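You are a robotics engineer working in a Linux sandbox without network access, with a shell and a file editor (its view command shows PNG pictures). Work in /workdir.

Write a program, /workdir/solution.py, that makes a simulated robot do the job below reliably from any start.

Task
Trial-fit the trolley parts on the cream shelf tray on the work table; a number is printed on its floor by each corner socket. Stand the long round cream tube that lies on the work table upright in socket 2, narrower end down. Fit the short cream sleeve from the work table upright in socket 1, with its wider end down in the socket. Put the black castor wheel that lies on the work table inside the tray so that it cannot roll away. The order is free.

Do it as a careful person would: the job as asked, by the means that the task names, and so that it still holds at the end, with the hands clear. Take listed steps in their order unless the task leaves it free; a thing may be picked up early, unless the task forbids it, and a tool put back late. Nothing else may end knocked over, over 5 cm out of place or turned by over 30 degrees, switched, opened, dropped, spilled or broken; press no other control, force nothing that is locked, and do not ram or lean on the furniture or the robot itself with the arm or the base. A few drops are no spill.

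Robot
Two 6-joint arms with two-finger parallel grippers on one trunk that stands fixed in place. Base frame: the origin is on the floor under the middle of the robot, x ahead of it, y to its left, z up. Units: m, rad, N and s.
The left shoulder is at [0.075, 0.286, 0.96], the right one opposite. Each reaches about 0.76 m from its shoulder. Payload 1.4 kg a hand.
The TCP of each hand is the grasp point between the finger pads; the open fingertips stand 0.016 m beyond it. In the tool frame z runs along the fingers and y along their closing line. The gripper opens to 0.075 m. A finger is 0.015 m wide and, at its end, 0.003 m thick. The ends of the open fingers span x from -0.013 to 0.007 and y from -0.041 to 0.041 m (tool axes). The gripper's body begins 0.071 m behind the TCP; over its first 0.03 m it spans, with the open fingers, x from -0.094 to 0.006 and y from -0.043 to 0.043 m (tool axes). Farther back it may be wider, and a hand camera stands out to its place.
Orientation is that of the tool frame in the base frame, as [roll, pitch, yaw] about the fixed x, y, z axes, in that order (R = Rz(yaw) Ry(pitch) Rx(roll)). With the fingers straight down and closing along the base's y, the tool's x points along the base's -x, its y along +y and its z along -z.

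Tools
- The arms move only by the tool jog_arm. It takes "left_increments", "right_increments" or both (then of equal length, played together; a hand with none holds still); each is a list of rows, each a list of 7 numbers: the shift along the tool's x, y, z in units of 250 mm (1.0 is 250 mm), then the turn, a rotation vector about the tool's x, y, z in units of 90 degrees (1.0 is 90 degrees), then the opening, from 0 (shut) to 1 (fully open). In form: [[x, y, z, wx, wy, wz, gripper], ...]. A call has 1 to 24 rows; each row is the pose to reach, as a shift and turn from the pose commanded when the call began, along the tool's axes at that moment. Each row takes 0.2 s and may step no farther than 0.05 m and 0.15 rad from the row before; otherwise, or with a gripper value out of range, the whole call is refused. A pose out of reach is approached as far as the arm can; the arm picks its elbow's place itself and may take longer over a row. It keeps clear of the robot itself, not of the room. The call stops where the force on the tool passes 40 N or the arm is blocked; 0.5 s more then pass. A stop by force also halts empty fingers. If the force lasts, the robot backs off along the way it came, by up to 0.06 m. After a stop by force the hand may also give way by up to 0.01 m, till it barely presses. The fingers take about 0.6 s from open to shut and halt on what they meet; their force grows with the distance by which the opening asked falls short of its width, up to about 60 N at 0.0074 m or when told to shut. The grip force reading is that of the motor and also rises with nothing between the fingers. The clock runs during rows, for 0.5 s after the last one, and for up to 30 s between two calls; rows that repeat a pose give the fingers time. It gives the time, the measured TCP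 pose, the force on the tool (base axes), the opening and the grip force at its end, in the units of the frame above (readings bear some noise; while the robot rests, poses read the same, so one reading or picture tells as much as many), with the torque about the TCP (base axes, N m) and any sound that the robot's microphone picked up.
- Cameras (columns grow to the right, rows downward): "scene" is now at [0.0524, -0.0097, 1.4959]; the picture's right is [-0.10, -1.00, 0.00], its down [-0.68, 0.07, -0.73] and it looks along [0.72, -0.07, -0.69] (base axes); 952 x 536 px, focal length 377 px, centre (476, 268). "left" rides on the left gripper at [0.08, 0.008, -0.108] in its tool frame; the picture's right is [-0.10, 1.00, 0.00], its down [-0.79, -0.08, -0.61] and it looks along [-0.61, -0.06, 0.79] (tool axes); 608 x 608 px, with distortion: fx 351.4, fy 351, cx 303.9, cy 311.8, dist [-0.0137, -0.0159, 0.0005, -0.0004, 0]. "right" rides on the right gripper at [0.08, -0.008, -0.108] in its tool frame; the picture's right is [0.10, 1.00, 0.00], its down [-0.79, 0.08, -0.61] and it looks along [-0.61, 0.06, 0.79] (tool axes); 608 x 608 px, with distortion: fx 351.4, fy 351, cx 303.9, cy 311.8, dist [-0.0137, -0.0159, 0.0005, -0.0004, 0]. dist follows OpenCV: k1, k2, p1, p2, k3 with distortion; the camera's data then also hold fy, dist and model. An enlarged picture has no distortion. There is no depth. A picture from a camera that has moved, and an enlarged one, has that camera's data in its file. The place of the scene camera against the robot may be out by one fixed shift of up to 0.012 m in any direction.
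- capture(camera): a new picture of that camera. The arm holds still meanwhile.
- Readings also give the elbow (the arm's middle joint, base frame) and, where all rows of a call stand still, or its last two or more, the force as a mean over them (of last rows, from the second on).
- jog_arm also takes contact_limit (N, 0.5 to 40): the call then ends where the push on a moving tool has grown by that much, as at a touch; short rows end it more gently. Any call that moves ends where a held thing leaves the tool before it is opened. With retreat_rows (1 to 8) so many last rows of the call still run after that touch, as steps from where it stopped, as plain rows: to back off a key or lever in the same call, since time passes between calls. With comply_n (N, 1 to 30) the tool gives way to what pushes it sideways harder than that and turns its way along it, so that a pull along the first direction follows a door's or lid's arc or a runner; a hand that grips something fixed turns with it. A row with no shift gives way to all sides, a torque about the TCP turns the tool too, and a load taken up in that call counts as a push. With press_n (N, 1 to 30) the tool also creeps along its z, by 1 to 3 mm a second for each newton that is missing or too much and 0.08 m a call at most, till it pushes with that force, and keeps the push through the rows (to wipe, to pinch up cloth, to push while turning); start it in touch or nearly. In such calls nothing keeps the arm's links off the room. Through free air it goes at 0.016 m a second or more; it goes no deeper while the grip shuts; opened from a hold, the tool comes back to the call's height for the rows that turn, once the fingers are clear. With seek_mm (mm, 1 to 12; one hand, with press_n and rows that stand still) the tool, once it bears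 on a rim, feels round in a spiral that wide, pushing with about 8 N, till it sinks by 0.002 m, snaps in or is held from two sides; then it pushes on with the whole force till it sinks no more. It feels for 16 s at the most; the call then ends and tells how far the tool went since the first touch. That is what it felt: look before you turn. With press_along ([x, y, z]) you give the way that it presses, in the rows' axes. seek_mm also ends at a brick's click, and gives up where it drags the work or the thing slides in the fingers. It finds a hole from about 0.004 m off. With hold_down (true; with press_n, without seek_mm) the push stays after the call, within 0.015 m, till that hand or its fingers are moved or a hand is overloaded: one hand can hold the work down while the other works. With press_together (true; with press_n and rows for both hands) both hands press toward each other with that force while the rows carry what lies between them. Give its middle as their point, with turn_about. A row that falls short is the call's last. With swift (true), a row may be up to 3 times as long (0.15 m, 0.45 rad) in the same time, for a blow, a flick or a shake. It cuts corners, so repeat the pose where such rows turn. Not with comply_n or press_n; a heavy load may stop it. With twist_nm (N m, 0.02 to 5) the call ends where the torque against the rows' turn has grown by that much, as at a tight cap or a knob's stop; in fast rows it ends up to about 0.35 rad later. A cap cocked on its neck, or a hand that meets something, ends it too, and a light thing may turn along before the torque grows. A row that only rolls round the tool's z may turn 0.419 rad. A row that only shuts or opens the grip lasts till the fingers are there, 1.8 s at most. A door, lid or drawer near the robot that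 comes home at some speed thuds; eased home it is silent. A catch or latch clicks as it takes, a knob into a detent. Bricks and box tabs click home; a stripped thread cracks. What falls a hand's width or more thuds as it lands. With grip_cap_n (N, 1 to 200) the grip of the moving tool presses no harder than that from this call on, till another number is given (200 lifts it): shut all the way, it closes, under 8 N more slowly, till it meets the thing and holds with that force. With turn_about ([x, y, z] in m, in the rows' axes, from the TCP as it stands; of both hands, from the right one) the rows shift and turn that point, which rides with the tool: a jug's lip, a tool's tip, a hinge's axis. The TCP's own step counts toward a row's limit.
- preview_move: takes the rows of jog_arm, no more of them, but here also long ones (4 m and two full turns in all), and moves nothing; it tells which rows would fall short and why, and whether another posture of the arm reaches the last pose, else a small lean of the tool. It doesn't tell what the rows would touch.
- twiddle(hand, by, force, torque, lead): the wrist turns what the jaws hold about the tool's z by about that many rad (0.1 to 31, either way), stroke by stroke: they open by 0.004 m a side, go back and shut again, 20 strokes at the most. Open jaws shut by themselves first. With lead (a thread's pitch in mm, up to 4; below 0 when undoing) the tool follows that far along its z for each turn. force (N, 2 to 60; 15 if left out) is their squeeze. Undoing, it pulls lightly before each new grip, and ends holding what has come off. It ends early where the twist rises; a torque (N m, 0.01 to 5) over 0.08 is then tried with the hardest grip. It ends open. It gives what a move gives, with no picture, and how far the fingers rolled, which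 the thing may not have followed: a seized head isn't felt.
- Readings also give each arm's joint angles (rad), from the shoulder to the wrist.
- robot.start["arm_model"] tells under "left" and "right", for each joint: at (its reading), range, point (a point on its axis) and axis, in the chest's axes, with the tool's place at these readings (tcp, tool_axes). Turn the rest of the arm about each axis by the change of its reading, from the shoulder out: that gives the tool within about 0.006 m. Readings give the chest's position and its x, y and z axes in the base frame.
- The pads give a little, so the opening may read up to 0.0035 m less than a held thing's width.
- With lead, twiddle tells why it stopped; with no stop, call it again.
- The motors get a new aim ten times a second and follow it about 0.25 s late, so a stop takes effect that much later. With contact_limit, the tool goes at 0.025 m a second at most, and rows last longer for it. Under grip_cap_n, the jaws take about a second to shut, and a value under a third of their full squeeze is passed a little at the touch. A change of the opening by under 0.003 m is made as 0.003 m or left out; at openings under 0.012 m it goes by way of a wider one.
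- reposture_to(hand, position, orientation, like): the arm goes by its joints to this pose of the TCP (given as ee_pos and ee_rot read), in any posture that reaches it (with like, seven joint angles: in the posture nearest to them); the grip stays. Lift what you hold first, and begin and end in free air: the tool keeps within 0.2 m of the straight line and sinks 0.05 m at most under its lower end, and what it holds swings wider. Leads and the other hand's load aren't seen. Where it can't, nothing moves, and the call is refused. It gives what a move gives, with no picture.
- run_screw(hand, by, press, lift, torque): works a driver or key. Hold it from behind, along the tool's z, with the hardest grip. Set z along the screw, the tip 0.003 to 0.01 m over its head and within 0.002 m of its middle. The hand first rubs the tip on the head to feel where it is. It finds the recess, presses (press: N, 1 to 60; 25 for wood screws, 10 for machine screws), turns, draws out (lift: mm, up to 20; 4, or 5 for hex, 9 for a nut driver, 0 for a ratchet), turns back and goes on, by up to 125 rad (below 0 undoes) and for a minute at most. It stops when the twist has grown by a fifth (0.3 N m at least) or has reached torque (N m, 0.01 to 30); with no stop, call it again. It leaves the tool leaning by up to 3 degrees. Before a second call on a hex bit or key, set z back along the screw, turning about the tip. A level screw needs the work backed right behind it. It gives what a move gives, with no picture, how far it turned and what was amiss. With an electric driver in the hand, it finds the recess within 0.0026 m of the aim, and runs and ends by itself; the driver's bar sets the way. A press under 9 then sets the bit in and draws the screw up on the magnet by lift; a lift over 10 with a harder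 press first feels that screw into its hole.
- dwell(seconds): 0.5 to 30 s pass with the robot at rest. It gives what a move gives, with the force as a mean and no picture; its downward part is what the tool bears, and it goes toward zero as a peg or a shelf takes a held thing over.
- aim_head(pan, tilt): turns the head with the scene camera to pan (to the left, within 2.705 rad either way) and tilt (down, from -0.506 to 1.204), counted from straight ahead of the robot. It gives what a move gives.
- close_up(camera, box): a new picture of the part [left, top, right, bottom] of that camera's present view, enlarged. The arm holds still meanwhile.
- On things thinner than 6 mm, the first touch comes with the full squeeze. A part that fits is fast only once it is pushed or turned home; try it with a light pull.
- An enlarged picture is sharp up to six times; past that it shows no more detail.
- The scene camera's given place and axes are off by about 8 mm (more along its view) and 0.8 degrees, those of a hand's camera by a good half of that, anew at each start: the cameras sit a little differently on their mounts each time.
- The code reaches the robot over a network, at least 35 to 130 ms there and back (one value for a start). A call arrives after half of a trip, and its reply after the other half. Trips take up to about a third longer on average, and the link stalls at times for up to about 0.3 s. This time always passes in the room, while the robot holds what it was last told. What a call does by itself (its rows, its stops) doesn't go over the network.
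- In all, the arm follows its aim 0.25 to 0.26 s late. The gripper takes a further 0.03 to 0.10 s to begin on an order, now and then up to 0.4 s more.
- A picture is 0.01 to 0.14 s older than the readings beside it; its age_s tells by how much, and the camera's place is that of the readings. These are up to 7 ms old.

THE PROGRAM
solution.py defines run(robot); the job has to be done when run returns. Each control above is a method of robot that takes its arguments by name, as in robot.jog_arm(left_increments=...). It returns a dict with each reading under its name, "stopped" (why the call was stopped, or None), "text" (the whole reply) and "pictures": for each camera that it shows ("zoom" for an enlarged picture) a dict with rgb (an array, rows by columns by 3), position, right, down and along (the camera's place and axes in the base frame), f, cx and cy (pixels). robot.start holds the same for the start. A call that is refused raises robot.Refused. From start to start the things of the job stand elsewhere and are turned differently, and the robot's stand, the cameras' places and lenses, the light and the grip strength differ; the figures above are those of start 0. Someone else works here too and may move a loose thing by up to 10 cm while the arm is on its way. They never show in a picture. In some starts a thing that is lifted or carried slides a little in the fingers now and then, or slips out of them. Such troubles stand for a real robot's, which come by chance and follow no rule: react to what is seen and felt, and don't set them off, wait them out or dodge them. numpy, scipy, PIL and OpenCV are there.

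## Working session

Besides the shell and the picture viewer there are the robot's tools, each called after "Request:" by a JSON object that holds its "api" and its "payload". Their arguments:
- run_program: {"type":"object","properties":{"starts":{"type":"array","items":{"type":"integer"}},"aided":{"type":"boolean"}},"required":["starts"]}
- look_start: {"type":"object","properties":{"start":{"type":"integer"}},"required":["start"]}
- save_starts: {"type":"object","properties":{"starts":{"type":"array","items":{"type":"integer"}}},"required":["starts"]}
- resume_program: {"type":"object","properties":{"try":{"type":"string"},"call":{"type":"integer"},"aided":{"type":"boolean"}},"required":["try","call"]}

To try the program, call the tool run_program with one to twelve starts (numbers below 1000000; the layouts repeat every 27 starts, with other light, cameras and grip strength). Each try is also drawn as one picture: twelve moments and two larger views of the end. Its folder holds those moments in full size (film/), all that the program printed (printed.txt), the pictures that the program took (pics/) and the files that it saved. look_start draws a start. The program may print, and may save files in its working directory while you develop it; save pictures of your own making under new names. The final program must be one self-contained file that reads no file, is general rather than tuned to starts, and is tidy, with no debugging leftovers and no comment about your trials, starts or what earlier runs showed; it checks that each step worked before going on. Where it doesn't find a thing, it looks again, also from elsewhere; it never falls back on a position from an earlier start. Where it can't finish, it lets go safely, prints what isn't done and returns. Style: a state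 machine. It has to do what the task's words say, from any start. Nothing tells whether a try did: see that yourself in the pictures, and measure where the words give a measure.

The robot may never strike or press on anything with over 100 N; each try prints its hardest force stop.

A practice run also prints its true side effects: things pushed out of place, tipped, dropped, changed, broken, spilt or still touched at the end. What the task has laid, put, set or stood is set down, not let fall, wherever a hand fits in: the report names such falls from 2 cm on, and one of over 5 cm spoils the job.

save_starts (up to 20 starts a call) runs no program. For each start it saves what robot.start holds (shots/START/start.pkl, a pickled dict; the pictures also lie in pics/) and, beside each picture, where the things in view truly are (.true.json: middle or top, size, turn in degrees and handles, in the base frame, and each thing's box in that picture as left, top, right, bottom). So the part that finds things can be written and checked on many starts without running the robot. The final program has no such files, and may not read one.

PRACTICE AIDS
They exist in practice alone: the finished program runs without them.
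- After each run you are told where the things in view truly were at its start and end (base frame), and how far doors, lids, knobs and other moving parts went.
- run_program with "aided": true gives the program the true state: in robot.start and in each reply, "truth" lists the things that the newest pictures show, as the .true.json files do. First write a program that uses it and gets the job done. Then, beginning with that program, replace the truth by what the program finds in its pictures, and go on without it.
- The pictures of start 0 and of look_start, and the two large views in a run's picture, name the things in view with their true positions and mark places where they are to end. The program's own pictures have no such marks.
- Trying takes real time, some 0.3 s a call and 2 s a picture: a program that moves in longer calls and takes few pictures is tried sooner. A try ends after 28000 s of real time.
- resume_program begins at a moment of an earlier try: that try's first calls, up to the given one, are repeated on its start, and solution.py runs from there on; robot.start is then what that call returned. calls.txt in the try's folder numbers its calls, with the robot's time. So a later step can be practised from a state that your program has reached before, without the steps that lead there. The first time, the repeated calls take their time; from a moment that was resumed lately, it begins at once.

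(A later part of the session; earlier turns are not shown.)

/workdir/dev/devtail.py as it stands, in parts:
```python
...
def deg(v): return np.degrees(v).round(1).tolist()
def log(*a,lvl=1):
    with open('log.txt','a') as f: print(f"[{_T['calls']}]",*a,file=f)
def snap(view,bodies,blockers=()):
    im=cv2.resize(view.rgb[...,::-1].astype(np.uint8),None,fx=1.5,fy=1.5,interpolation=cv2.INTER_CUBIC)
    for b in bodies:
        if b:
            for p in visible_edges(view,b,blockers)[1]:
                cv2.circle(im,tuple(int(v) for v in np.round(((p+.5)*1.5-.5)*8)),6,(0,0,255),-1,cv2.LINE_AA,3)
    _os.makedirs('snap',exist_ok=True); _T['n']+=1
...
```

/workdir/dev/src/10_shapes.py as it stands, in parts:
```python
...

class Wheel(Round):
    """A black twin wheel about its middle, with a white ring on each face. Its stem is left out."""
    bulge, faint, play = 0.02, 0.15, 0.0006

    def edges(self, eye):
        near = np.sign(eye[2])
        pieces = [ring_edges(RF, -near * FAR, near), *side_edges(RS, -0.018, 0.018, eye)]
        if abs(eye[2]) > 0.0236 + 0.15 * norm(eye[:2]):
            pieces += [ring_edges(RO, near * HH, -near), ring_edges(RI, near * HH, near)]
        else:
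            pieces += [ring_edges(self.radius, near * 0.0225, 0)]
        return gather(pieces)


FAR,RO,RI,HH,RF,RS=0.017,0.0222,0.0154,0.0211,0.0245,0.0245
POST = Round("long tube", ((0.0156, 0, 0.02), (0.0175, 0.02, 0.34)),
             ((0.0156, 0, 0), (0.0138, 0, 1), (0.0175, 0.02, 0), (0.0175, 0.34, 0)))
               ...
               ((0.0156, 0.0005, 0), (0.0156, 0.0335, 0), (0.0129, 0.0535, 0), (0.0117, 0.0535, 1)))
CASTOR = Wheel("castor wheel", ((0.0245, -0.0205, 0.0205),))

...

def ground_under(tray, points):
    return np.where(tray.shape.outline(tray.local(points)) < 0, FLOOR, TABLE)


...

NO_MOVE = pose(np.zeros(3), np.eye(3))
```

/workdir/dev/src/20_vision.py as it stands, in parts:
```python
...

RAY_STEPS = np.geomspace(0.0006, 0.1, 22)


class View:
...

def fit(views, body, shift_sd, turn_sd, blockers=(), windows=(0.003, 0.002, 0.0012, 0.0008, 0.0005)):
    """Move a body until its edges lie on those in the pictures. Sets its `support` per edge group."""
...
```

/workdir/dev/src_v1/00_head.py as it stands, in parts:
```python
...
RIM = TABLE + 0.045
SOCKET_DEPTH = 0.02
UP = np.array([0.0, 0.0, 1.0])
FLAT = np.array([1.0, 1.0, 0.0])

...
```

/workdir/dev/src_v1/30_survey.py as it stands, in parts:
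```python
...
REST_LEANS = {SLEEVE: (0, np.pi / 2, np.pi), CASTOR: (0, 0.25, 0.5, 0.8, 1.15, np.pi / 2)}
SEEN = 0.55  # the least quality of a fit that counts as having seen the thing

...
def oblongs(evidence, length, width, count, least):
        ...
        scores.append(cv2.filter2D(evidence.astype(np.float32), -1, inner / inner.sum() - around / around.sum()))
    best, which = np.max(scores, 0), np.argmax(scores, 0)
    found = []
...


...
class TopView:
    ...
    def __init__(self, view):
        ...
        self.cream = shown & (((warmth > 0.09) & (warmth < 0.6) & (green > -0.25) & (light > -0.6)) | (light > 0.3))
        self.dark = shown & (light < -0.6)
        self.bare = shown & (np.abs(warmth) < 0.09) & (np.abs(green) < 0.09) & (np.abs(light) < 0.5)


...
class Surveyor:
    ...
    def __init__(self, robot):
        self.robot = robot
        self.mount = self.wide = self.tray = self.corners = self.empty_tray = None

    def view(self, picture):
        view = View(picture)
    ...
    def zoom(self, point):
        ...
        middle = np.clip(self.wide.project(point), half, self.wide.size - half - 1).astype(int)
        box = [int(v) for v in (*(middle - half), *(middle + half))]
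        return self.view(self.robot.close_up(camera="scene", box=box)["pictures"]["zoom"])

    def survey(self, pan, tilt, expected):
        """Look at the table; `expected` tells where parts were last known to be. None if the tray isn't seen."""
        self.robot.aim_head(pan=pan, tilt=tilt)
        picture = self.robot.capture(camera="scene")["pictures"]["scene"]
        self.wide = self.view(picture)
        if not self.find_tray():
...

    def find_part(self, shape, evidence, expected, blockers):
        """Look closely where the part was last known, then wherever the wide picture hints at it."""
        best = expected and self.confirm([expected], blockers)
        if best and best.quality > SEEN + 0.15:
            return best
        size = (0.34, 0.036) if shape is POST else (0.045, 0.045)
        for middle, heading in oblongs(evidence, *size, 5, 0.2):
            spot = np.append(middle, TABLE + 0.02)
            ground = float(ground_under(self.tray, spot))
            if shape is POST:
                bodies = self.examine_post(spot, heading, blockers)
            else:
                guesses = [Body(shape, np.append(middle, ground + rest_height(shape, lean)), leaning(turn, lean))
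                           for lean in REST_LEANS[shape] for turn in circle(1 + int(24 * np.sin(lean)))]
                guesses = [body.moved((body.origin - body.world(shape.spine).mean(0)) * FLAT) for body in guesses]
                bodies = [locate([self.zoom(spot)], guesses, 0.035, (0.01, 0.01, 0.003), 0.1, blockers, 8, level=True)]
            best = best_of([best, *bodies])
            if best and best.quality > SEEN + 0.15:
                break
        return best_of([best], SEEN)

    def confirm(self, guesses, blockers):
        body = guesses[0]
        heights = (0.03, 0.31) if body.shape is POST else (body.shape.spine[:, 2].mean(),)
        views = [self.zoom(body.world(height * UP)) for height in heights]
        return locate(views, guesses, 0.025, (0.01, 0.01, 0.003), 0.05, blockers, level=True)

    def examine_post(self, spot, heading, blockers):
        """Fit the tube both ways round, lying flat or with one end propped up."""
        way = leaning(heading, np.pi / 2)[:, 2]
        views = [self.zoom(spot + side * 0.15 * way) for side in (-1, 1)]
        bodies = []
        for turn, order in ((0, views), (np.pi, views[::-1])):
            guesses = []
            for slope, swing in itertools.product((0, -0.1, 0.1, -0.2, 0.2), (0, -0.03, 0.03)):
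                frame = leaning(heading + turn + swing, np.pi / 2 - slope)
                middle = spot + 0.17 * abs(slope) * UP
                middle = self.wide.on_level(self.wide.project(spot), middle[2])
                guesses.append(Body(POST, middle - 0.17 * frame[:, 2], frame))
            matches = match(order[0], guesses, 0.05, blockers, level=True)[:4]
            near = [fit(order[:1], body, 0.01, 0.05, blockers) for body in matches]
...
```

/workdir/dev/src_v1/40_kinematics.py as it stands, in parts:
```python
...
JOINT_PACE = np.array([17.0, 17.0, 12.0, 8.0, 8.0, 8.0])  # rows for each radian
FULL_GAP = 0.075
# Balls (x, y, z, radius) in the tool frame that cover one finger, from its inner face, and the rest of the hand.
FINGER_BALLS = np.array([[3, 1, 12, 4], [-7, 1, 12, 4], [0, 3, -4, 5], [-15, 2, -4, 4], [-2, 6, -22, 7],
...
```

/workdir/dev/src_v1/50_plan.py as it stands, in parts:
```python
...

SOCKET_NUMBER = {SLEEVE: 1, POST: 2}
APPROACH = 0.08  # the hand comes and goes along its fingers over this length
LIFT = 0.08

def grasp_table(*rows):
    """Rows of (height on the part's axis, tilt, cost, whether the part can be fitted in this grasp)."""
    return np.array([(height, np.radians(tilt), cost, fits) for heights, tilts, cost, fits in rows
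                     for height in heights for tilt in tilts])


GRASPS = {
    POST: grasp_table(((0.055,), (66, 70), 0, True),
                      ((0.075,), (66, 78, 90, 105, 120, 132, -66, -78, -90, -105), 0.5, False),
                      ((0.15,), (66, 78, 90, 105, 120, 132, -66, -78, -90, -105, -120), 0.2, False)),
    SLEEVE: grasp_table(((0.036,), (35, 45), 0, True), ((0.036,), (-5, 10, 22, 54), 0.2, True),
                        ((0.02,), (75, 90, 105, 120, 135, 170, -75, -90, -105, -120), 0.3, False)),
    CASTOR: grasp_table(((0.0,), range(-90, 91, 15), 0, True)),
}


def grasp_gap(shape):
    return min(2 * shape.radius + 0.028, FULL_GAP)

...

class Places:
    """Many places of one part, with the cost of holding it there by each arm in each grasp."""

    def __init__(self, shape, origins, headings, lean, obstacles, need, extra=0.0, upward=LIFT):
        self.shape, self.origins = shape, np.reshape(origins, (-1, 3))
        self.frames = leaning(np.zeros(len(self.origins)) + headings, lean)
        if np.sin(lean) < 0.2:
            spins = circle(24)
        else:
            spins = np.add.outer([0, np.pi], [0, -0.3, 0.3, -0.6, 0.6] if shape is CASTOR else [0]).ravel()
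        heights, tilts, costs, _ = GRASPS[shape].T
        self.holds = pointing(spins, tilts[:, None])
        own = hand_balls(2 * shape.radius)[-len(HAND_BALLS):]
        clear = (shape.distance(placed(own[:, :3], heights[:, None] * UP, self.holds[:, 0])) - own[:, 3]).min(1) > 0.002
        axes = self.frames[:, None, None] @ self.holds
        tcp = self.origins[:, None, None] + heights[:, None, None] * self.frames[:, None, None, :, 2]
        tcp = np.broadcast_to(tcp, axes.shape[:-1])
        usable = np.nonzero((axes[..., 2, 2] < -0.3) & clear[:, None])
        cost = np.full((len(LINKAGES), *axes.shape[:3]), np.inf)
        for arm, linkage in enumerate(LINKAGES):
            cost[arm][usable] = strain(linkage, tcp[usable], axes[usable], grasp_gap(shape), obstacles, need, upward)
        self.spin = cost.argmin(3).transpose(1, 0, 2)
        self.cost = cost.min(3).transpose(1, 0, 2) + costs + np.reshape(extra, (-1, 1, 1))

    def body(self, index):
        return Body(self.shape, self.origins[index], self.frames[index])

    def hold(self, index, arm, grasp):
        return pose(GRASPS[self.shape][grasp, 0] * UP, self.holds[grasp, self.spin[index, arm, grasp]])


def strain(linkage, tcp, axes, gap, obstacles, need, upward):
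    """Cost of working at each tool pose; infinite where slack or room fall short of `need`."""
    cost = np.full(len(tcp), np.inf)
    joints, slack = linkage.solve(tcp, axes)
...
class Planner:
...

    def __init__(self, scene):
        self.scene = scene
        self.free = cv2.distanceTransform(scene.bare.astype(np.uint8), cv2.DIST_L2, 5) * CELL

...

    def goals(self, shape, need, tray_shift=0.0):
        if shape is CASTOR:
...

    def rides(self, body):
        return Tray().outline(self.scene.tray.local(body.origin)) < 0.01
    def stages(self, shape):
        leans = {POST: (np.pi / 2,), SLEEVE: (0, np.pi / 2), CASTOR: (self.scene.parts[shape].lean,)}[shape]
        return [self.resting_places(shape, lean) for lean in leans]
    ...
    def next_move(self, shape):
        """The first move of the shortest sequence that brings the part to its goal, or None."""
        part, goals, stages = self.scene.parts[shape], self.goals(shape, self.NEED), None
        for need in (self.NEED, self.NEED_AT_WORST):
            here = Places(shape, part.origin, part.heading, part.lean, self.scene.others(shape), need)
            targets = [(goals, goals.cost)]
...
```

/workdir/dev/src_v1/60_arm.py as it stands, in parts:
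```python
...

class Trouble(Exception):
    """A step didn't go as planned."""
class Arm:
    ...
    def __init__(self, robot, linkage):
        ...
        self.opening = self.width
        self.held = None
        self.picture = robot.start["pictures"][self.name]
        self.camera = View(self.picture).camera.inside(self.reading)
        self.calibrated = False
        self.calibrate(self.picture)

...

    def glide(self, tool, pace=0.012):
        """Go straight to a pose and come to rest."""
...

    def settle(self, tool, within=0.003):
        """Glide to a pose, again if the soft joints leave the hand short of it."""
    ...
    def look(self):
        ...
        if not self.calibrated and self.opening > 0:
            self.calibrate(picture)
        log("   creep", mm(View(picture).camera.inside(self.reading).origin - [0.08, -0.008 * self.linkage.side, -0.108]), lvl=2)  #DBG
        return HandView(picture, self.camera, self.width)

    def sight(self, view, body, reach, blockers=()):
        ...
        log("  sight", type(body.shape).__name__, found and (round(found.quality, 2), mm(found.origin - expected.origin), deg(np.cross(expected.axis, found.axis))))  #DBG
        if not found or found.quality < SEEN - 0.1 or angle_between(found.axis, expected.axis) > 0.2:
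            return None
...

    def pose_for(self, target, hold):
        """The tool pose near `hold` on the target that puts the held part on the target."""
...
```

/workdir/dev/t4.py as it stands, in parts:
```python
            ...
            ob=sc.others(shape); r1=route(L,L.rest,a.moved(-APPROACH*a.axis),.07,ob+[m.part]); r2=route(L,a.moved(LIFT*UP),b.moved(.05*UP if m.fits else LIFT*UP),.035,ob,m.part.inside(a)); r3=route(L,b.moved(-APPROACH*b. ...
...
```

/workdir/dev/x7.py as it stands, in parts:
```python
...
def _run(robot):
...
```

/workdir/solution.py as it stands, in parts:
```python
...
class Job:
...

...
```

View /tmp/a.png

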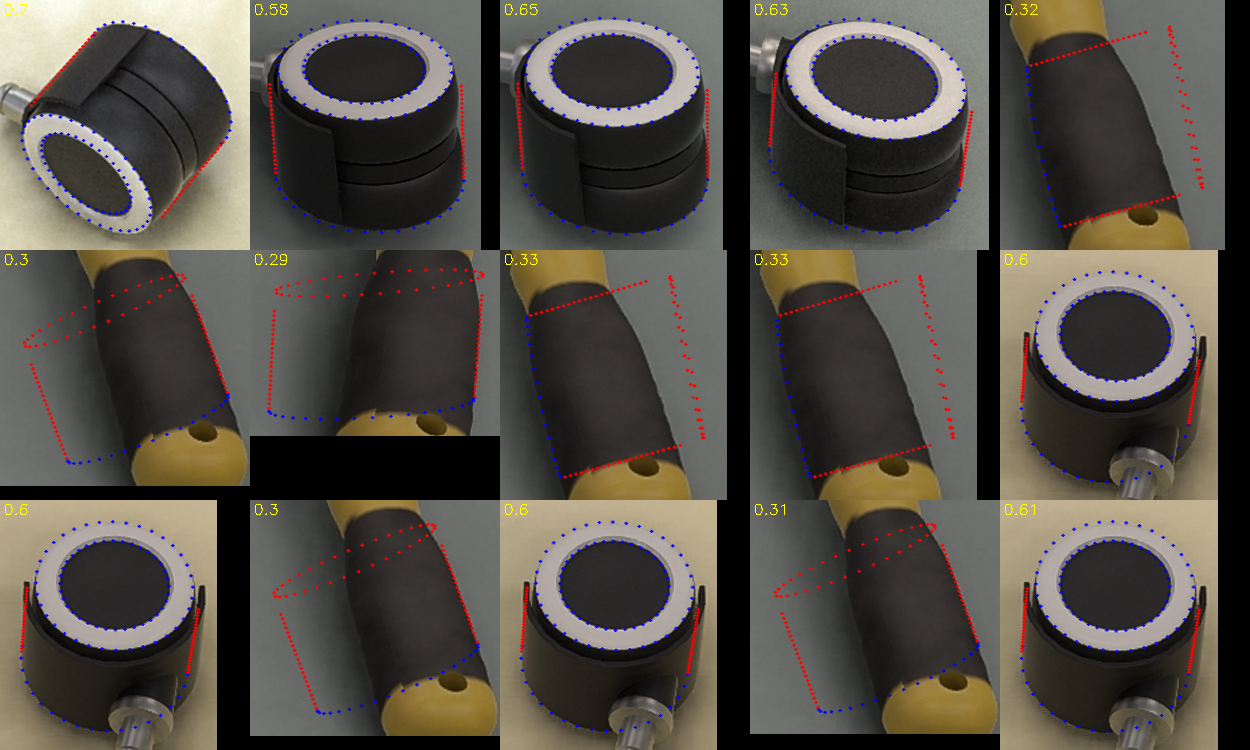

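```bash
cd /workdir/dev && python - <<'EOF'
def sub(s,a,b):
    assert s.count(a)==1,(s.count(a),a)
    return s.replace(a,b)
def cut(s,a,b,new):
    i=s.index(a); j=s.index(b,i) if b else len(s)
    return s[:i]+new+s[j:]
# ---- shapes
p='src/10_shapes.py'; s=open(p).read()
s=cut(s,'class Wheel','POST = Round','''class Wheel(Round):
    """A black twin wheel about its middle, with a white ring on each face. Its hood and stem are left out."""
    bulge, faint, play = 0.02, 0.15, 0.001

    def edges(self, eye):
        near = np.sign(eye[2])
        pieces = [ring_edges(self.radius, -near * 0.016, near), *side_edges(self.radius, -0.018, 0.018, eye)]
        if abs(eye[2]) > self.length + 0.15 * norm(eye[:2]):
            pieces += [ring_edges(0.0222, near * 0.0213, -near), ring_edges(0.0155, near * 0.0213, near)]
        else:
            pieces += [ring_edges(self.radius, near * self.length, 0)]
        return gather(pieces)


''')
s=sub(s,'((0.0245, -0.0205, 0.0205),))','((0.0252, -0.021, 0.021),))\nSOCKET_NUMBER = {SLEEVE: 1, POST: 2}')
s=sub(s,'\n\nNO_MOVE = pose(np.zeros(3), np.eye(3))\n','')
s=sub(s,'def ground_under','''def seated(shape, socket, depth=SOCKET_DEPTH):
    return Body(shape, socket.origin - depth * socket.axis, socket.rotation)


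def ground_under''')
open(p,'w').write(s.rstrip('\n')+'\n\n\n')
# ---- survey
p='src/30_survey.py'; s=open(p).read()
s=sub(s,"SEEN = 0.55  # the least quality of a fit that counts as having seen the thing","SEEN, SURE = 0.52, 0.68  # qualities from which a fit counts, and from which no better one is sought\nNEARBY = np.hypot(GRID[..., 0], np.abs(GRID[..., 1]) - 0.3) < 1.0")
s=sub(s,"best, which = np.max(scores, 0), np.argmax(scores, 0)","best, which = np.max(scores, 0) * NEARBY, np.argmax(scores, 0)")
s=sub(s,"self.dark = shown & (light < -0.6)","self.dark = grown(grown(shown & (light < -0.6), 0.008), -0.008)")
s=sub(s,"self.corners = self.empty_tray = None\n","self.corners = self.empty_tray = None\n        self.zooms = {}\n")
s=cut(s,"        box = [int(v)","    def survey",'''        box = tuple(int(v) for v in (*(middle - half), *(middle + half)))
        if box not in self.zooms:
            self.zooms[box] = self.robot.close_up(camera="scene", box=list(box))["pictures"]["zoom"]
        return self.view(self.zooms[box])

''')
s=sub(s,'''["pictures"]["scene"]
        self.wide = self.view(picture)''','''["pictures"]["scene"]
        self.wide, self.zooms = self.view(picture), {}''')
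s=cut(s,"    def find_part",None,'''    def find_part(self, shape, evidence, expected, blockers):
        best = None
        for bodies in self.sightings(shape, evidence, expected, blockers):
            best = best_of([best, *filter(self.rests, bodies)])
            log("   cand", shape.name, [(round(b.quality, 2), self.rests(b)) for b in sorted(bodies, key=lambda b: -b.quality)[:2]], lvl=2)  #DBG
            if best and best.quality > SURE:
                break
        return best_of([best], SEEN)

    def rests(self, body):
        """Whether a body touches the table or the tray without sinking into them."""
        skin = body.world(body.shape.skin)
        return -0.006 < min(self.tray.distance(skin).min(), skin[:, 2].min() - TABLE) < 0.01

    def sightings(self, shape, evidence, expected, blockers):
        """Fits where the part was last known, wherever the wide picture hints at it, and in its socket."""
        if expected:
            yield self.examine([expected], blockers)
        size = (0.34, 0.036) if shape is POST else (0.045, 0.045)
        for middle, heading in oblongs(evidence, *size, 5, 0.2):
            spot = np.append(middle, TABLE + 0.02)
            if shape is POST:
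                yield [body for turn in (0, np.pi) for body in self.examine(self.lying(spot, heading + turn), blockers)]
            else:
                yield self.examine(self.resting(shape, spot), blockers)
        if shape in SOCKET_NUMBER:
            yield self.examine([seated(shape, socket_of(self.tray, self.corners[SOCKET_NUMBER[shape]]))], blockers)

    def resting(self, shape, spot):
        """Guesses at a small part, in all the ways it can rest."""
        ground = ground_under(self.tray, spot)
        guesses = [Body(shape, spot * FLAT + (ground + rest_height(shape, lean)) * UP, leaning(heading, lean))
                   for lean in REST_LEANS[shape] for heading in circle(1 + int(24 * np.sin(lean)))]
        return [body.moved((spot - body.world(shape.spine).mean(0)) * FLAT) for body in guesses]

    def lying(self, spot, heading):
        """Guesses at the long tube, lying flat, propped up at one end, or across the tray's rim."""
        guesses = []
        for slope, rise in ((0, 0), (-0.1, 0.017), (0.1, 0.017), (-0.2, 0.034), (0.2, 0.034), (0, 0.043)):
            middle = self.wide.on_level(self.wide.project(spot), spot[2] + rise)
            frames = leaning(heading + np.array([0, -0.03, 0.03]), np.pi / 2 - slope)
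            guesses += [Body(POST, middle - POST.length / 2 * frame[:, 2], frame) for frame in frames]
        return guesses

    def examine(self, guesses, blockers):
        """Fit the likeliest guesses in an enlarged picture; for the long tube, in one of each end."""
        spine = guesses[0].world(guesses[0].shape.spine)
        if guesses[0].shape is not POST:
            view = self.zoom(spine.mean(0))
            matches = match(view, guesses, 0.035, blockers, level=True)[:8]
            return [fit([view], body, (0.01, 0.01, 0.003), 0.1, blockers) for body in matches]
        views = [self.zoom(end) for end in spine[[0, -1]]]
        matches = match(views[0], guesses, 0.05, blockers, level=True)[:4]
        return [fit(views, fit(views[:1], body, 0.01, 0.05, blockers), 0.01, 0.05, blockers, (0.008, 0.005, *WINDOWS))
                for body in matches]


''')
open(p,'w').write(s)
p='src/20_vision.py'; s=open(p).read()
s=sub(s,"RAY_STEPS = np.geomspace(0.0006, 0.1, 22)\n","RAY_STEPS = np.geomspace(0.0006, 0.1, 22)\nWINDOWS = (0.003, 0.002, 0.0012, 0.0008, 0.0005)  # how far edges are sought in each round of a fit\n")
s=sub(s,"windows=(0.003, 0.002, 0.0012, 0.0008, 0.0005))","windows=WINDOWS)")
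open(p,'w').write(s)
# ---- kinematics
p='src/40_kinematics.py'; s=open(p).read()
s=sub(s,"FULL_GAP = 0.075\n","JOINT_STIFFNESS = np.array([80.0, 80.0, 80.0, 10.0, 10.0, 10.0])  # N m for each radian\nFULL_GAP = 0.075\n")
open(p,'w').write(s)
# ---- plan
p='src/50_plan.py'; s=open(p).read()
s=sub(s,"SOCKET_NUMBER = {SLEEVE: 1, POST: 2}\n","")
s=cut(s,"def grasp_table","def grasp_gap",'''def grasp_table(*rows):
    """Rows of: height on the part's axis, how far that lies beyond the TCP, tilt, cost, whether fit for the socket."""
    return np.array([(height, beyond, np.radians(tilt), cost, fits)
                     for height, beyond, tilts, cost, fits in rows for tilt in tilts])


GRASPS = {
    POST: grasp_table((0.064, 0, (66, 70), 0, True),
                      (0.08, 0, (66, 78, 90, 105, 120, 132, -66, -78, -90, -105), 0.5, False),
                      (0.15, 0, (66, 78, 90, 105, 120, 132, -66, -78, -90, -105, -120), 0.2, False)),
    SLEEVE: grasp_table((0.047, 0.008, (35, 45), 0, True), (0.047, 0.008, (54,), 0.2, True),
                        (0.047, 0.008, (8, 22), 0.6, True),
                        (0.02, 0, (75, 90, 105, 120, 135, 170, -75, -90, -105, -120), 0.3, False)),
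    CASTOR: grasp_table((0, 0, (0, -15, 15), 0, True), (0, 0, (-30, 30), 0.3, True), (0, 0, (-45, 45, 55), 0.8, True)),
}


''')
s=cut(s,"class Places","def strain",'''class Places:
    """Many places of one part, with the cost of holding it there by each arm in each grasp."""

    def __init__(self, shape, origins, headings, lean, obstacles, need, extra=0.0, upward=LIFT, spins=None, failed=()):
        self.shape, self.origins = shape, np.reshape(origins, (-1, 3))
        self.frames = leaning(np.zeros(len(self.origins)) + headings, lean)
        if spins is None:
            spins = circle(24 if np.sin(lean) < 0.2 else 2)
        heights, beyond, tilts, costs, _ = GRASPS[shape].T
        self.hold_axes = pointing(spins, tilts[:, None])
        self.hold_points = heights[:, None, None] * UP - beyond[:, None, None] * self.hold_axes[..., 2]
        palm = placed(HAND_BALLS[:, :3], self.hold_points[:, 0], self.hold_axes[:, 0])
        clear = (shape.distance(palm) - HAND_BALLS[:, 3]).min(1) > 0.002
        axes = self.frames[:, None, None] @ self.hold_axes
        tcp = self.origins[:, None, None] + np.einsum("pij,gsj->pgsi", self.frames, self.hold_points)
        usable = np.nonzero((axes[..., 2, 2] < -0.3) & clear[:, None])
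        cost = np.full((len(LINKAGES), *axes.shape[:3]), np.inf)
        for arm, linkage in enumerate(LINKAGES):
            cost[arm][usable] = strain(linkage, tcp[usable], axes[usable], grasp_gap(shape), obstacles, need, upward)
        for tool in failed:
            alike = np.abs(axes[..., 1] @ tool.rotation[:, 1]) * (axes[..., 2] @ tool.axis)
            cost += 1.5 * np.exp((alike - 1) / 0.08) * (norm(tcp - tool.origin) < 0.02)
        self.spin = cost.argmin(3).transpose(1, 0, 2)
        self.cost = cost.min(3).transpose(1, 0, 2) + costs + np.reshape(extra, (-1, 1, 1))

    def body(self, index):
        return Body(self.shape, self.origins[index], self.frames[index])

    def hold(self, index, arm, grasp):
        spin = self.spin[index, arm, grasp]
        return pose(self.hold_points[grasp, spin], self.hold_axes[grasp, spin])


''')
s=sub(s,'''    def __init__(self, scene):
        self.scene = scene
''','''    def __init__(self, scene, failed=()):
        self.scene, self.failed = scene, failed
''')
s=cut(s,"    def goals","    def rides",'''    def starts(self, shape, need):
        """The part where it is. A castor is taken beside its stem: across the tread, or by the faces if on its wheels."""
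        part = self.scene.parts[shape]
        heading, lean, spins = part.heading, part.lean, None
        if shape is CASTOR and np.sin(lean) > 0.2:
            spins = np.add.outer([0, np.pi], [0, -0.3, 0.3]).ravel()
            if lean > 1.1:
                heading, lean = heading + np.pi / 2, 0
        return Places(shape, part.origin, heading, lean, self.scene.others(shape), need, spins=spins, failed=self.failed)

    def goals(self, shape, need, tray_shift=0.0):
        if shape is CASTOR:
            return self.resting_places(shape, 0, True)
        seat = seated(shape, self.scene.socket(SOCKET_NUMBER[shape])).origin + tray_shift
        obstacles = [body.moved(tray_shift * self.rides(body)) for body in self.scene.others(shape)]
        places = Places(shape, seat, 0, 0, obstacles, need, upward=0.055)
        places.cost += np.where(GRASPS[shape][:, -1] > 0, 0, np.inf)
        return places

''')
s=sub(s,"CASTOR: (self.scene.parts[shape].lean,)}[shape]","CASTOR: (0,)}[shape]")
s=sub(s,"part, goals, stages = self.scene.parts[shape], self.goals(shape, self.NEED), None","goals, stages = self.goals(shape, self.NEED), None")
s=sub(s,"here = Places(shape, part.origin, part.heading, part.lean, self.scene.others(shape), need)","here = self.starts(shape, need)")
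open(p,'w').write(s.rstrip('\n')+'\n\n\n')
# ---- arm
p='src/60_arm.py'; s=open(p).read()
s=sub(s,"        self.picture = robot.start[\"pictures\"][self.name]\n        self.camera = View(self.picture).camera.inside(self.reading)","        picture = robot.start[\"pictures\"][self.name]\n        self.camera = View(picture).camera.inside(self.reading)")
s=sub(s,"self.calibrate(self.picture)","self.calibrate(picture)")
s=cut(s,"    def glide","    def settle",'''    def line_to(self, tool, pace=0.012):
        start = self.reading
        step = self.as_read(tool).inside(start)
        turn = turn_vector(step.rotation)
        count = int(max(norm(step.origin) / pace, norm(turn) / 0.06)) + 1
        shares = [*(np.arange(1, count + 1) / count), 1.0]
        return [pose(share * step.origin, turn_by(share * turn)).carried_by(start) for share in shares]

    def glide(self, tool, pace=0.012):
        """Go straight to a pose and come to rest."""
        self.follow(self.line_to(tool, pace))

    def come_down(self, tool):
        """Reach a pose from above, which takes up the play of the joints in the same way each time."""
        heights = (0.0105, 0.007, 0.004, 0.0015, 0, 0)
        self.follow(self.line_to(tool.moved(0.015 * UP)) + [self.as_read(tool.moved(h * UP)) for h in heights])

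    def lower(self, depth, lag):
        """Go down by `depth`, or until the hand has fallen `lag` behind its orders. Returns how far it went."""
        top, sent, gone = self.tool.origin[2], 0.0, 0.0
        while gone < depth - 0.0025 and sent - gone < lag:
            step = min(depth - gone, 0.008)
            self.shift(-step * UP, 0.003)
            sent, gone = sent + step, top - self.tool.origin[2]
            log("   lower", mm([depth, sent, gone]), lvl=2)  #DBG
        return gone

    def press(self, force):
        """Push straight down and ease off. Each joint is sent as far past its place as that force bends it back."""
        here = self.reading
        joints = self.linkage.solve(here.origin, here.rotation)[0]
        levers = (self.linkage.forward(joints + 1e-5 * np.eye(6))[0] - here.origin)[:, 2] / 1e-5
        shares = np.concatenate([np.arange(1, 11) / 10, [1, 1, 1], np.arange(9, -1, -1) / 10, [0]])
        tcp, axes, _ = self.linkage.forward(joints - shares[:, None] * force * levers / JOINT_STIFFNESS)
        tcp[-2:] -= 0.004 * UP
        self.follow([pose(*frame) for frame in zip(tcp, axes)])

''')
s=sub(s,'''        log("   creep", mm(View(picture).camera.inside(self.reading).origin - [0.08, -0.008 * self.linkage.side, -0.108]), lvl=2)  #DBG\n''','')
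s=cut(s,"        if not found or found.quality < SEEN - 0.1","    def pose_for",'''        if not found or found.quality < SEEN - 0.05:
            return None
        skew = self.skew @ turn_onto(found.axis, expected.axis)
        if norm(turn_vector(skew)) > MOST_SKEW:
            return None
        if body.shape is not CASTOR:
            self.skew = skew
        return Body(body.shape, self.tool.world(found.origin), body.rotation, found.support)

    def check_held(self, view, blockers=()):
        """Measure how a tube sits in the fingers, searching more widely if it has slid. False if it can't be made out."""
        blockers = [other.inside(self.tool) for other in blockers]
        slack = (0.005, 0.002, 0.005), (0.02, 0.06, 0.02)
        found = fit([view], self.held, *slack, blockers, WINDOWS[2:])
        if found.quality < SURE:
            guesses = [self.held.moved(0, turn_about(1, turn), np.zeros(3)) for turn in np.arange(-6, 7) * 0.07]
            found = best_of([found, locate([view], guesses, 0.03, *slack, blockers)])
        snap(view, [found], blockers)  #DBG
        log("  held", found and (round(found.quality, 2), mm(found.origin), deg(np.cross(self.held.axis, found.axis))), self.width)  #DBG
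        if not found or found.quality < SEEN:
            return False
        self.held = found
        return True

    def depth_in(self, socket):
        """How deep the held tube stands in its socket, or None if that can't be made out."""
        view, near = self.look(), socket.inside(self.tool)
        self.check_held(view, [socket])
        turn = turn_onto(near.axis, self.held.axis)
        guess = Body(socket.shape, self.held.world(SNUG_DEPTH * UP), turn @ near.rotation)
        found = fit([view], guess, 0.004, 0.03, [self.held], (0.004, *WINDOWS))
        snap(view, [found], [self.held])  #DBG
        log("  depth", round(found.quality, 2), mm(self.held.local(found.origin)), "by readings", mm(self.held.local(near.origin)), "true", true_depth(self.held.shape))  #DBG
        return self.held.local(found.origin)[2] if found.quality > 0.35 else None

''')
s=sub(s,"class Trouble","MOST_SKEW = 0.22\n\n\nclass Trouble")
open(p,'w').write(s.rstrip('\n')+'\n\n\n')
p='src/00_head.py'; s=open(p).read()
s=sub(s,"SOCKET_DEPTH = 0.02\n","SOCKET_DEPTH = 0.02\nSNUG_DEPTH = 0.016  # a tube slides in this far; the rest takes a firm push\n")
open(p,'w').write(s)
EOF
cat > src/70_job.py <<'EOF'
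# ---------------------------------------------------------------- the job

ORDER = (CASTOR, SLEEVE, POST)
HEAD_POSES = ((0.0, 0.92), (0.45, 1.05), (-0.45, 1.05), (0.0, 1.15))
HOVER = 0.009  # a tube is lined up at this height over its socket
PUSHES = (8, 12, 16, 20, 25, 30)
TRAY_TOLERANCE = 0.03
MAX_ROUNDS = 36


class State(Enum):
    SURVEY = auto()
    CHOOSE = auto()
    SLIDE_TRAY = auto()
    PICK = auto()
    CARRY_TO_SOCKET = auto()
    LINE_UP = auto()
    ENTER = auto()
    PUSH_HOME = auto()
    SET_DOWN = auto()
    RELEASE = auto()
    RECOVER = auto()
    FINISH = auto()
    END = auto()


class Job:
    """The state machine. Each state is a method that returns the next state."""

    def __init__(self, robot):
        self.robot = robot
        self.arms = [Arm(robot, linkage) for linkage in LINKAGES]
        self.surveyor = Surveyor(robot)
        self.arm = self.scene = self.move = self.socket = self.tray_shift = self.troubled = None
        self.expected = {}  # where each part was last seen or put
        self.placed = set()  # the parts that were set down at their goals or pushed home
        self.failed_grasps = []
        self.pulled = np.zeros(3)  # how far the robot has shifted the tray
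        self.rounds = self.entries = 0

    def run(self):
        state = State.SURVEY
        while state is not State.END:
            log("==", state.name)  #DBG
            try:
                state = getattr(self, state.name.lower())()
            except (Trouble, self.robot.Refused) as trouble:
                print(f"{state.name.lower()}: {trouble}")
                log("TROUBLE", trouble)  #DBG
                self.troubled = state
                self.rounds += 1
                state = State.RECOVER if self.rounds < MAX_ROUNDS + 6 else State.FINISH

    def obstacles(self, shape=None):
        if not self.scene:
            return [Body(Tray(), np.array([0.6, 0.0, RIM]), np.eye(3))]
        return [self.scene.tray] + [body for key, body in self.expected.items() if key is not shape]

    def is_done(self, shape):
        part = self.scene.parts.get(shape)
        if not part or shape not in self.placed:
            return False
        if shape is CASTOR:
            return Tray().outline(self.scene.tray.local(part.origin)) < -0.02 and part.origin[2] < FLOOR + 0.04
        off = part.origin - self.scene.socket(SOCKET_NUMBER[shape]).origin
        return norm(off[:2]) < 0.012 and off[2] < -0.008 and part.lean < 0.15

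    def survey(self):
        """Swing the arms aside and find everything, from further head poses if need be."""
        self.rounds += 1
        for arm in self.arms:
            if norm(arm.reading.origin - arm.linkage.rest.origin) > 0.05:
                self.arm = arm
                arm.travel(arm.linkage.rest, self.obstacles())
        found, scene = {}, None
        for pan, tilt in HEAD_POSES:
            scene = self.surveyor.survey(pan, tilt, self.expected) or scene
            found = {**scene.parts, **found} if scene else found
            if len(found) == len(ORDER):
                break
        if not scene:
            return State.FINISH
        drift = (scene.tray.origin - self.scene.tray.origin) if self.scene else np.zeros(3)
        if self.tray_shift is not None or norm(drift) < 0.025:
            self.pulled += drift
        self.scene, self.tray_shift = replace(scene, parts=found), None
        self.expected = {**{shape: self.expected[shape] for shape in self.placed}, **found}
        report(self)  #DBG
        return State.CHOOSE

    def choose(self):
        """Take the next part that can be moved, sliding the tray first where a socket is out of reach."""
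        if self.rounds > MAX_ROUNDS:
            return State.FINISH
        planner = Planner(self.scene, self.failed_grasps)
        waiting = [shape for shape in ORDER if shape in self.scene.parts and not self.is_done(shape)]
        for shape in waiting:
            if shape is not CASTOR:
                reachable = planner.can_fit(shape, planner.NEED)
                if not reachable or (shape is POST and norm(self.pulled) > TRAY_TOLERANCE):
                    shift = next(planner.tray_shifts([shape], self.pulled), None)
                    if shift is not None and (not reachable or norm(shift) > 0.02):
                        self.tray_shift = shift
                        return State.SLIDE_TRAY
            self.move = planner.next_move(shape)
            if self.move:
                self.arm = self.arms[self.move.arm]
                log("move", shape.name, self.arm.name, GRASPS[shape][self.move.grasp].round(2), mm(self.move.target.origin), self.move.fits)  #DBG
                return State.PICK
        if norm(self.pulled) > TRAY_TOLERANCE:
            shift = next(planner.tray_shifts([], self.pulled), None)
            if shift is not None and norm(shift) > 0.01:
                self.tray_shift = shift
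                return State.SLIDE_TRAY
        return State.FINISH

    def slide_tray(self):
        """Pinch a wall of the tray and slide it over the table."""
        planner = Planner(self.scene)
        grip = planner.tray_grip(self.tray_shift)
        if not grip:
            return State.FINISH
        arm = self.arm = self.arms[grip[0]]
        pinch = grip[1]
        log("tray", arm.name, mm(self.tray_shift), mm(pinch.origin))  #DBG
        arm.opening = 0.055
        arm.travel(pinch.moved(0.06 * UP), self.obstacles())
        arm.settle(pinch.moved(0.03 * UP))
        arm.settle(pinch)
        arm.set_opening(0.0)
        log("  pinched", arm.width, mm(arm.tool.origin - pinch.origin))  #DBG
        if not 0.01 < arm.width < 0.026:
            raise Trouble("the fingers missed the tray's wall")
        goal, way = arm.tool.moved(self.tray_shift), unit(self.tray_shift)
        for _ in range(6):
            left = (goal.origin - arm.tool.origin) @ way
            log("  left", mm(goal.origin - arm.tool.origin), arm.readings[arm.name + "_contact_force"])  #DBG
            if left < 0.003:
                break
            arm.glide(goal, 0.005)
        arm.set_opening(0.055)
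        arm.shift(0.07 * UP)
        self.expected = {shape: body.moved(self.tray_shift * planner.rides(body)) for shape, body in self.expected.items()}
        return State.SURVEY

    def pick(self):
        """Close in on the part under the hand's camera, grip it and lift it."""
        arm, shape, tray = self.arm, self.move.part.shape, self.scene.tray
        surveyed = part = self.scene.parts[shape]
        grasp = self.move.hold_at_part.carried_by(self.move.part)
        self.placed.discard(shape)
        self.failed_grasps.append(grasp)
        lowest = grasp.world(FINGER_BALLS[:2, :3])[:, 2].min() - 0.005
        grasp = grasp.moved(max(ground_under(tray, grasp.origin) + 0.003 - lowest, 0) * UP)

        def aim(standoff):
            return grasp.moved(part.origin - surveyed.origin - standoff * grasp.axis)

        arm.opening = grasp_gap(shape)
        arm.travel(aim(APPROACH), self.obstacles())
        standoff, reach = APPROACH, 0.04
        for _ in range(9):
            part = arm.sight(arm.look(), part, reach, [tray.moved(part.origin - surveyed.origin)])
            if not part or norm(part.origin - surveyed.origin) > 0.05:
                raise Trouble(f"the {shape.name} isn't where it was seen")
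            off, reach = aim(standoff).inside(arm.tool), 0.015
            log("  off", standoff, mm(off.origin), deg(turn_vector(off.rotation)))  #DBG
            if standoff == 0 and norm(off.origin) < 0.003 and norm(turn_vector(off.rotation)) < 0.04:
                break
            if norm(off.origin[:2]) < 0.004 + 0.2 * standoff:
                standoff = 0.035 if standoff > 0.035 else 0
            arm.settle(aim(standoff))
        if standoff > 0 or norm(off.origin) > 0.008:
            raise Trouble(f"the hand doesn't get to the {shape.name}")
        error = part.origin - surveyed.origin
        before = self.move.part.moved(error).inside(arm.tool)
        arm.set_opening(0.0)
        if not 2 * shape.radius - 0.011 < arm.width < 2 * shape.radius + 0.007:
            raise Trouble(f"the fingers missed the {shape.name}")
        arm.held = before.moved(-before.world(self.move.hold_at_part.origin)[1] * np.eye(3)[1])
        arm.height_error = error[2]
        self.expected.pop(shape)
        arm.shift(LIFT * UP)
        self.failed_grasps.pop()
        if shape is not CASTOR:
            arm.check_held(arm.look())
        return State.CARRY_TO_SOCKET if self.move.fits else State.SET_DOWN

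    def over_socket(self, height, back=0.0):
        tool = self.arm.pose_for(seated(self.arm.held.shape, self.socket, -height), self.move.hold_at_target)
        return tool.moved(-back * unit(tool.axis * FLAT))

    def measure(self, reach):
        """See the tube and its socket in one picture. Returns the tube's foot from the socket's mouth, and its lean."""
        arm, view = self.arm, self.arm.look()
        shape = arm.held.shape
        if not arm.check_held(view, [self.socket]):
            raise Trouble(f"the {shape.name} can't be made out in the fingers")
        socket = arm.sight(view, self.socket, reach)
        if not socket or norm(socket.origin - self.scene.socket(SOCKET_NUMBER[shape]).origin) > 0.05:
            raise Trouble("the socket isn't where it was seen")
        self.socket = socket
        part = arm.held.carried_by(arm.tool)
        log("  miss", mm(part.origin - socket.origin), deg(np.cross(UP, part.axis)), "skew", deg(turn_vector(arm.skew)), arm.readings[arm.name + "_contact_force"])  #DBG
        return part.origin - socket.origin, part.lean

    def carry_to_socket(self):
        """Bring the tube upright before its socket and find that with the hand's camera."""
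        arm, shape = self.arm, self.arm.held.shape
        self.socket, self.entries = self.scene.socket(SOCKET_NUMBER[shape]), 0
        self.check_hold()
        arm.travel(self.over_socket(0.05, 0.05), self.obstacles(shape))
        arm.settle(self.over_socket(0.032, 0.05), 0.006)
        self.measure(0.04)
        return State.LINE_UP

    def check_hold(self):
        """The tube may have slid in the fingers, so that the hand couldn't take it all the way in."""
        arm, shape = self.arm, self.arm.held.shape
        socket = self.scene.socket(SOCKET_NUMBER[shape])
        tool = arm.pose_for(seated(shape, socket), self.move.hold_at_target)
        slack = arm.linkage.solve(tool.origin, tool.rotation)[1]
        room = hand_room(tool.origin, tool.rotation, arm.width, self.obstacles(shape))
        log("  hold", mm([slack, room]), mm(tool.origin - socket.origin))  #DBG
        if slack < 0.004 or room < -0.003 or tool.origin[2] > RIM + 0.06:
            raise Trouble(f"the {shape.name} doesn't sit right in the fingers")

    def line_up(self):
        """Correct the tube's place over the socket until it is well within the mouth."""
        arm = self.arm
        target = self.over_socket(HOVER + 0.005)
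        for attempt in range(10):
            arm.come_down(target)
            miss, lean = self.measure(0.012)
            if norm(miss[:2]) < 0.0007 + 0.0001 * attempt and miss[2] < HOVER + 0.006 and lean < 0.04:
                break
            target = self.over_socket(HOVER) if lean > 0.015 and attempt % 2 == 0 else arm.tool.moved(HOVER * UP - miss)
        self.check_hold()
        return State.ENTER

    def enter(self):
        """Lower the tube into the socket; if it stays on the rim, lift it and line it up anew."""
        arm = self.arm
        height = arm.held.carried_by(arm.tool).origin[2] - self.socket.origin[2]
        depth = arm.lower(height + SNUG_DEPTH + 0.001, 0.018) - height
        log("  entered", mm([depth]), arm.readings[arm.name + "_contact_force"])  #DBG
        if depth > 0.011:
            return State.PUSH_HOME
        self.entries += 1
        if self.entries > 4:
            raise Trouble(f"the {arm.held.shape.name} doesn't go into its socket")
        arm.shift((depth + 0.025) * UP)
        return State.LINE_UP

    def push_home(self):
        """Push the tube down, harder each time, until it is seen at the bottom of the socket."""
        arm = self.arm
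        arm.depth_in(self.socket)  #DBG
        for force in PUSHES:
            before = arm.tool  #DBG
            arm.press(force)
            log("  pushed", force, mm(arm.tool.origin - before.origin), deg(turn_vector(arm.tool.rotation @ before.rotation.T)), arm.readings[arm.name + "_contact_force"])  #DBG
            depth = arm.depth_in(self.socket)
            if depth is not None and depth > SOCKET_DEPTH - 0.0015:
                break
        self.placed.add(arm.held.shape)
        return State.RELEASE

    def set_down(self):
        """Lower the part until the ground has taken it."""
        arm, shape = self.arm, self.arm.held.shape
        target = self.move.target.moved(arm.height_error * UP)
        arm.travel(arm.pose_for(target, self.move.hold_at_target).moved(LIFT * UP), self.obstacles(shape))
        if shape is not CASTOR:
            arm.check_held(arm.look())
        down = arm.pose_for(target, self.move.hold_at_target)
        arm.settle(down.moved(0.02 * UP))
        arm.lower(arm.tool.origin[2] - down.origin[2] + 0.008, 0.009)
        log("  down", mm(arm.tool.origin - down.origin), arm.readings[arm.name + "_contact_force"])  #DBG
        if shape is CASTOR:
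            self.placed.add(shape)
        return State.RELEASE

    def release(self):
        arm = self.arm
        shape, arm.held = arm.held.shape, None
        self.expected[shape] = self.move.target
        arm.look()  #DBG
        log("  release", shape.name, true_of(shape))  #DBG
        arm.set_opening(grasp_gap(shape))
        arm.look()  #DBG
        log("  released", true_of(shape))  #DBG
        arm.shift(-APPROACH * arm.tool.axis)
        return State.SURVEY

    def recover(self):
        """Set down what is still held; else open the hand and take it up out of the way."""
        arm = self.arm
        if not arm.held:
            arm.skew = np.eye(3)
            arm.set_opening(max(arm.opening, 0.06))
            if arm.tool.origin[2] < RIM + 0.08:
                arm.shift(0.05 * (UP - arm.tool.axis))
            return State.SURVEY
        if self.troubled in (State.SET_DOWN, State.RECOVER):
            arm.lower(arm.tool.origin[2] - TABLE, 0.02)
            return State.RELEASE
        arm.shift(0.05 * UP)
        aside = Planner(self.scene).put_aside(self.move)
        self.move = aside or replace(self.move, target=self.move.part, hold_at_target=self.move.hold_at_part)
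        return State.SET_DOWN

    def finish(self):
        if not self.scene:
            print("Not done: the tray wasn't found.")
            return State.END
        undone = [shape.name for shape in ORDER if not self.is_done(shape)]
        print(f"Not done: {', '.join(undone)}." if undone else "All three parts are in place.")
        return State.END


def run(robot):
    Job(robot).run()
EOF
sed -i 's/        self.held = None\n//' src/60_arm.py && python - <<'EOF'
p='/workdir/dev/src/60_arm.py'; s=open(p).read()
s=s.replace("        self.held = None\n        picture","        self.held = None  # the part in the fingers, in the tool frame\n        self.height_error = 0.0  # how much higher than the survey the readings had it when it was picked up\n        picture")
open(p,'w').write(s)
p='/workdir/dev/devtail.py'; s=open(p).read()
s=s.replace("def log(*a,lvl=1):\n    with open('log.txt','a') as f: print(f\"[{_T['calls']}]\",*a,file=f)","""def log(*a,lvl=1):
    with open('log.txt','a') as f: print(f"[{_T['calls']}]"+('' if lvl==1 else '.'),*a,file=f)
def true_of(shape):
    t=_T['truth'].get({CASTOR:'castor wheel',SLEEVE:'short sleeve',POST:'trolley post'}[shape],{})
    return t.get('pivot',t.get('centre')),t.get('tilt',t.get('axis'))
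def true_depth(shape):
    c,t=true_of(shape)
    return c and (round((RIM-c[2]+(0.17 if shape is POST else 0.0265))*1000,1),t,_T['truth'].get('shelf tray socket number %d'%SOCKET_NUMBER[shape],{}).get('top'))""")
open(p,'w').write(s)
EOF
./build.sh; sed -i 's/np.degrees(G\[1\])/np.degrees(G[2])/' t4.py; (python t4.py $(seq 0 13) > /tmp/p1.txt 2>&1 &  python t4.py $(seq 14 26) > /tmp/p2.txt 2>&1; wait); cat /tmp/p1.txt /tmp/p2.txt
```

```text
1655 ../solution.py
0 ca:R0/30>[ .56 -.1 ]0T(56,29,61) sh:L47/45(57,29,60) lo:R150/120>[ .46 -.31]-90(66,33,59) lo:R64/66(58,79,80) 1s
1 ca:R0/30>[.5 . ]0T(50,35,64) sh:L47/35(60,32,60) lo:R150/120>[ .39 -.21]-75(61,20,64) lo:R64/66(54,61,71) 1s
2 ca:R0/30>[ .6 -.1]0T(46,55,65) sh:L47/45(59,62,73) TRAY[-.05  .01]L lo:R64/70(51,41,67) 0s
3 ca:R0/30>[ .56 -.07]0T(45,46,63) sh:L47/35(62,37,54) lo:R150/105>[ .36 -.31]-90(48,25,49) lo:R64/66(45,61,77) 2s
4 ca:R0/45>[.6 . ]0T(50,48,66) sh:L47/35(57,35,55) lo:R150/120>[ .39 -.21]-75(59,19,64) lo:R64/66(54,50,72) 1s
5 ca:R0/30>[.5  .07]0T(50,41,70) sh:L47/35(49,24,51) lo:R150/120>[ .46 -.24]-90(63,23,63) lo:R64/66(58,69,75) 1s
6 ca:R0/45>[.6 . ]0T(50,44,72) sh:L47/45(55,35,58) lo:R150/120>[ .5  -.24]-90(69,29,67) lo:R64/66(63,63,71) 1s
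7 ca:R0/15>[ .43 -.03]0T(47,50,62) TRAY[-.08 -.  ]L sh:R47/54(79,15,64) lo:R150/120>[.25 .11]0T(48,60,85) lo:L64/70(64,43,66) 2s
8 ca:R0/45>[ .6  -.03]0T(48,70,74) sh:L47/45(60,59,69) TRAY[-.06  .01]L lo:R64/70(51,42,68) 0s
9 ca:R0/30>[ .6 -.1]0T(46,54,65) TRAY[-.06 -.01]L sh:L47/54(72,64,66) lo:R64/70(51,57,79) 0s
10 ca:R0/15>[ .5  -.17]0T(47,44,55) TRAY[-.03  .  ]R sh:L47/54(59,67,66) lo:R64/70(49,70,80) 0s
11 ca:R0/45>[.56 .04]0T(48,48,68) sh:L47/35(51,29,48) lo:R150/120>[ .39 -.28]-90(56,24,60) lo:R64/66(48,62,80) 1s
12 ca:R0/30>[.53 .04]0T(51,54,70) sh:L47/35(67,62,61) lo:R64/70(56,43,70) 0s
13 ca:R0/15>[ .43 -.03]0T(52,45,62) TRAY[-.09 -.  ]L sh:L47/35>[.5  .11]0T(49,20,57) sh:R47/54(79,36,65) lo:R150/120>[.25 .11]0T(61,55,85) lo:L64/70(64,38,66) 3s
14 ca:R0/15>[ .39 -.1 ]0(60,30,56) ca:L0/30>[.6  .14]0T(68,24,62) sh:L47/45(50,24,52) lo:R150/120>[ .46 -.17]-75(66,18,68) lo:R64/66(65,62,73) 2s
15 ca:R0/30>[.5  .07]0T(51,38,70) sh:L47/35(52,18,47) lo:R150/120>[ .46 -.17]-75(66,18,68) lo:R64/66(65,68,76) 1s
16 ca:R0/30>[.39 .14]0T(53,38,72) TRAY[-.09  .01]L sh:L47/54(55,52,69) lo:L80/120>[.29 .28]-15T(74,54,58) lo:L64/70(53,34,66) 2s
17 ca:R0/15>[ .5  -.21]0T(46,43,53) TRAY[-.04  .  ]R sh:L47/54(64,60,64) lo:R150/120>[ .29 -.45]-90(41,21,46) lo:R64/70(38,82,85) 1s
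18 ca:R0/15>[.39 .  ]0T(49,43,62) TRAY[-.03  .  ]L sh:L47/35>[.5  .11]0T(50,20,57) sh:R47/54(73,32,64) TRAY[-.02  .  ]L lo:R150/120>[.29 .11]0T(56,58,86) lo:L150/105>[.29 .32]75(60,36,46) lo:L64/70(42,56,70) 4s
19 ca:R0/15>[.39 .  ]0T(52,45,62) TRAY[-.06  .  ]L sh:L47/35>[.5  .11]0T(50,19,57) sh:R47/54(71,30,65) lo:R150/120>[.29 .11]0T(61,59,86) lo:L150/105>[.29 .32]75(60,36,46) lo:L64/70(42,52,67) 4s
20 ca:R0/30>[.53 .  ]0T(50,38,66) sh:L47/35(48,25,60) lo:R150/120>[ .46 -.24]-90(63,23,63) lo:R64/66(58,77,83) 1s
21 ca:R0/15>[ .53 -.21]0T(47,43,57) TRAY[-.02  .  ]R sh:L47/54(62,68,64) lo:R64/70(49,67,81) 0s
22 ca:R0/30>[ .53 -.03]0T(50,34,62) sh:L47/35(50,31,55) lo:R150/120>[ .46 -.24]-90(63,23,63) lo:R64/66(58,77,83) 1s
23 ca:R0/30>[.53 .  ]0T(56,32,66) sh:L47/45(58,56,67) lo:R150/120>[ .5  -.24]-90(69,29,67) lo:R64/66(63,70,70) 1s
24 ca:R0/45>[.43 .21]0T(66,37,78) TRAY[-.07 -.05]L sh:L47/54(42,94,60) lo:L80/132>[.32 .25]45T(87,55,71) lo:L64/70(50,39,56) 1s
25 ca:R0/30>[.53 .04]0T(50,42,70) sh:L47/45(52,37,61) lo:R150/120>[ .46 -.24]-90(63,23,63) lo:R64/66(58,68,73) 1s
26 ca:R0/15>[.36 .07]0T(51,40,69) TRAY[-.01  .  ]L sh:L47/35>[.43 .18]0T(68,41,56) sh:R47/54(78,35,66) TRAY[-.02  .  ]L lo:L80/132>[.29 .46]90(85,73,58) lo:L64/70(38,58,69) 3s
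```

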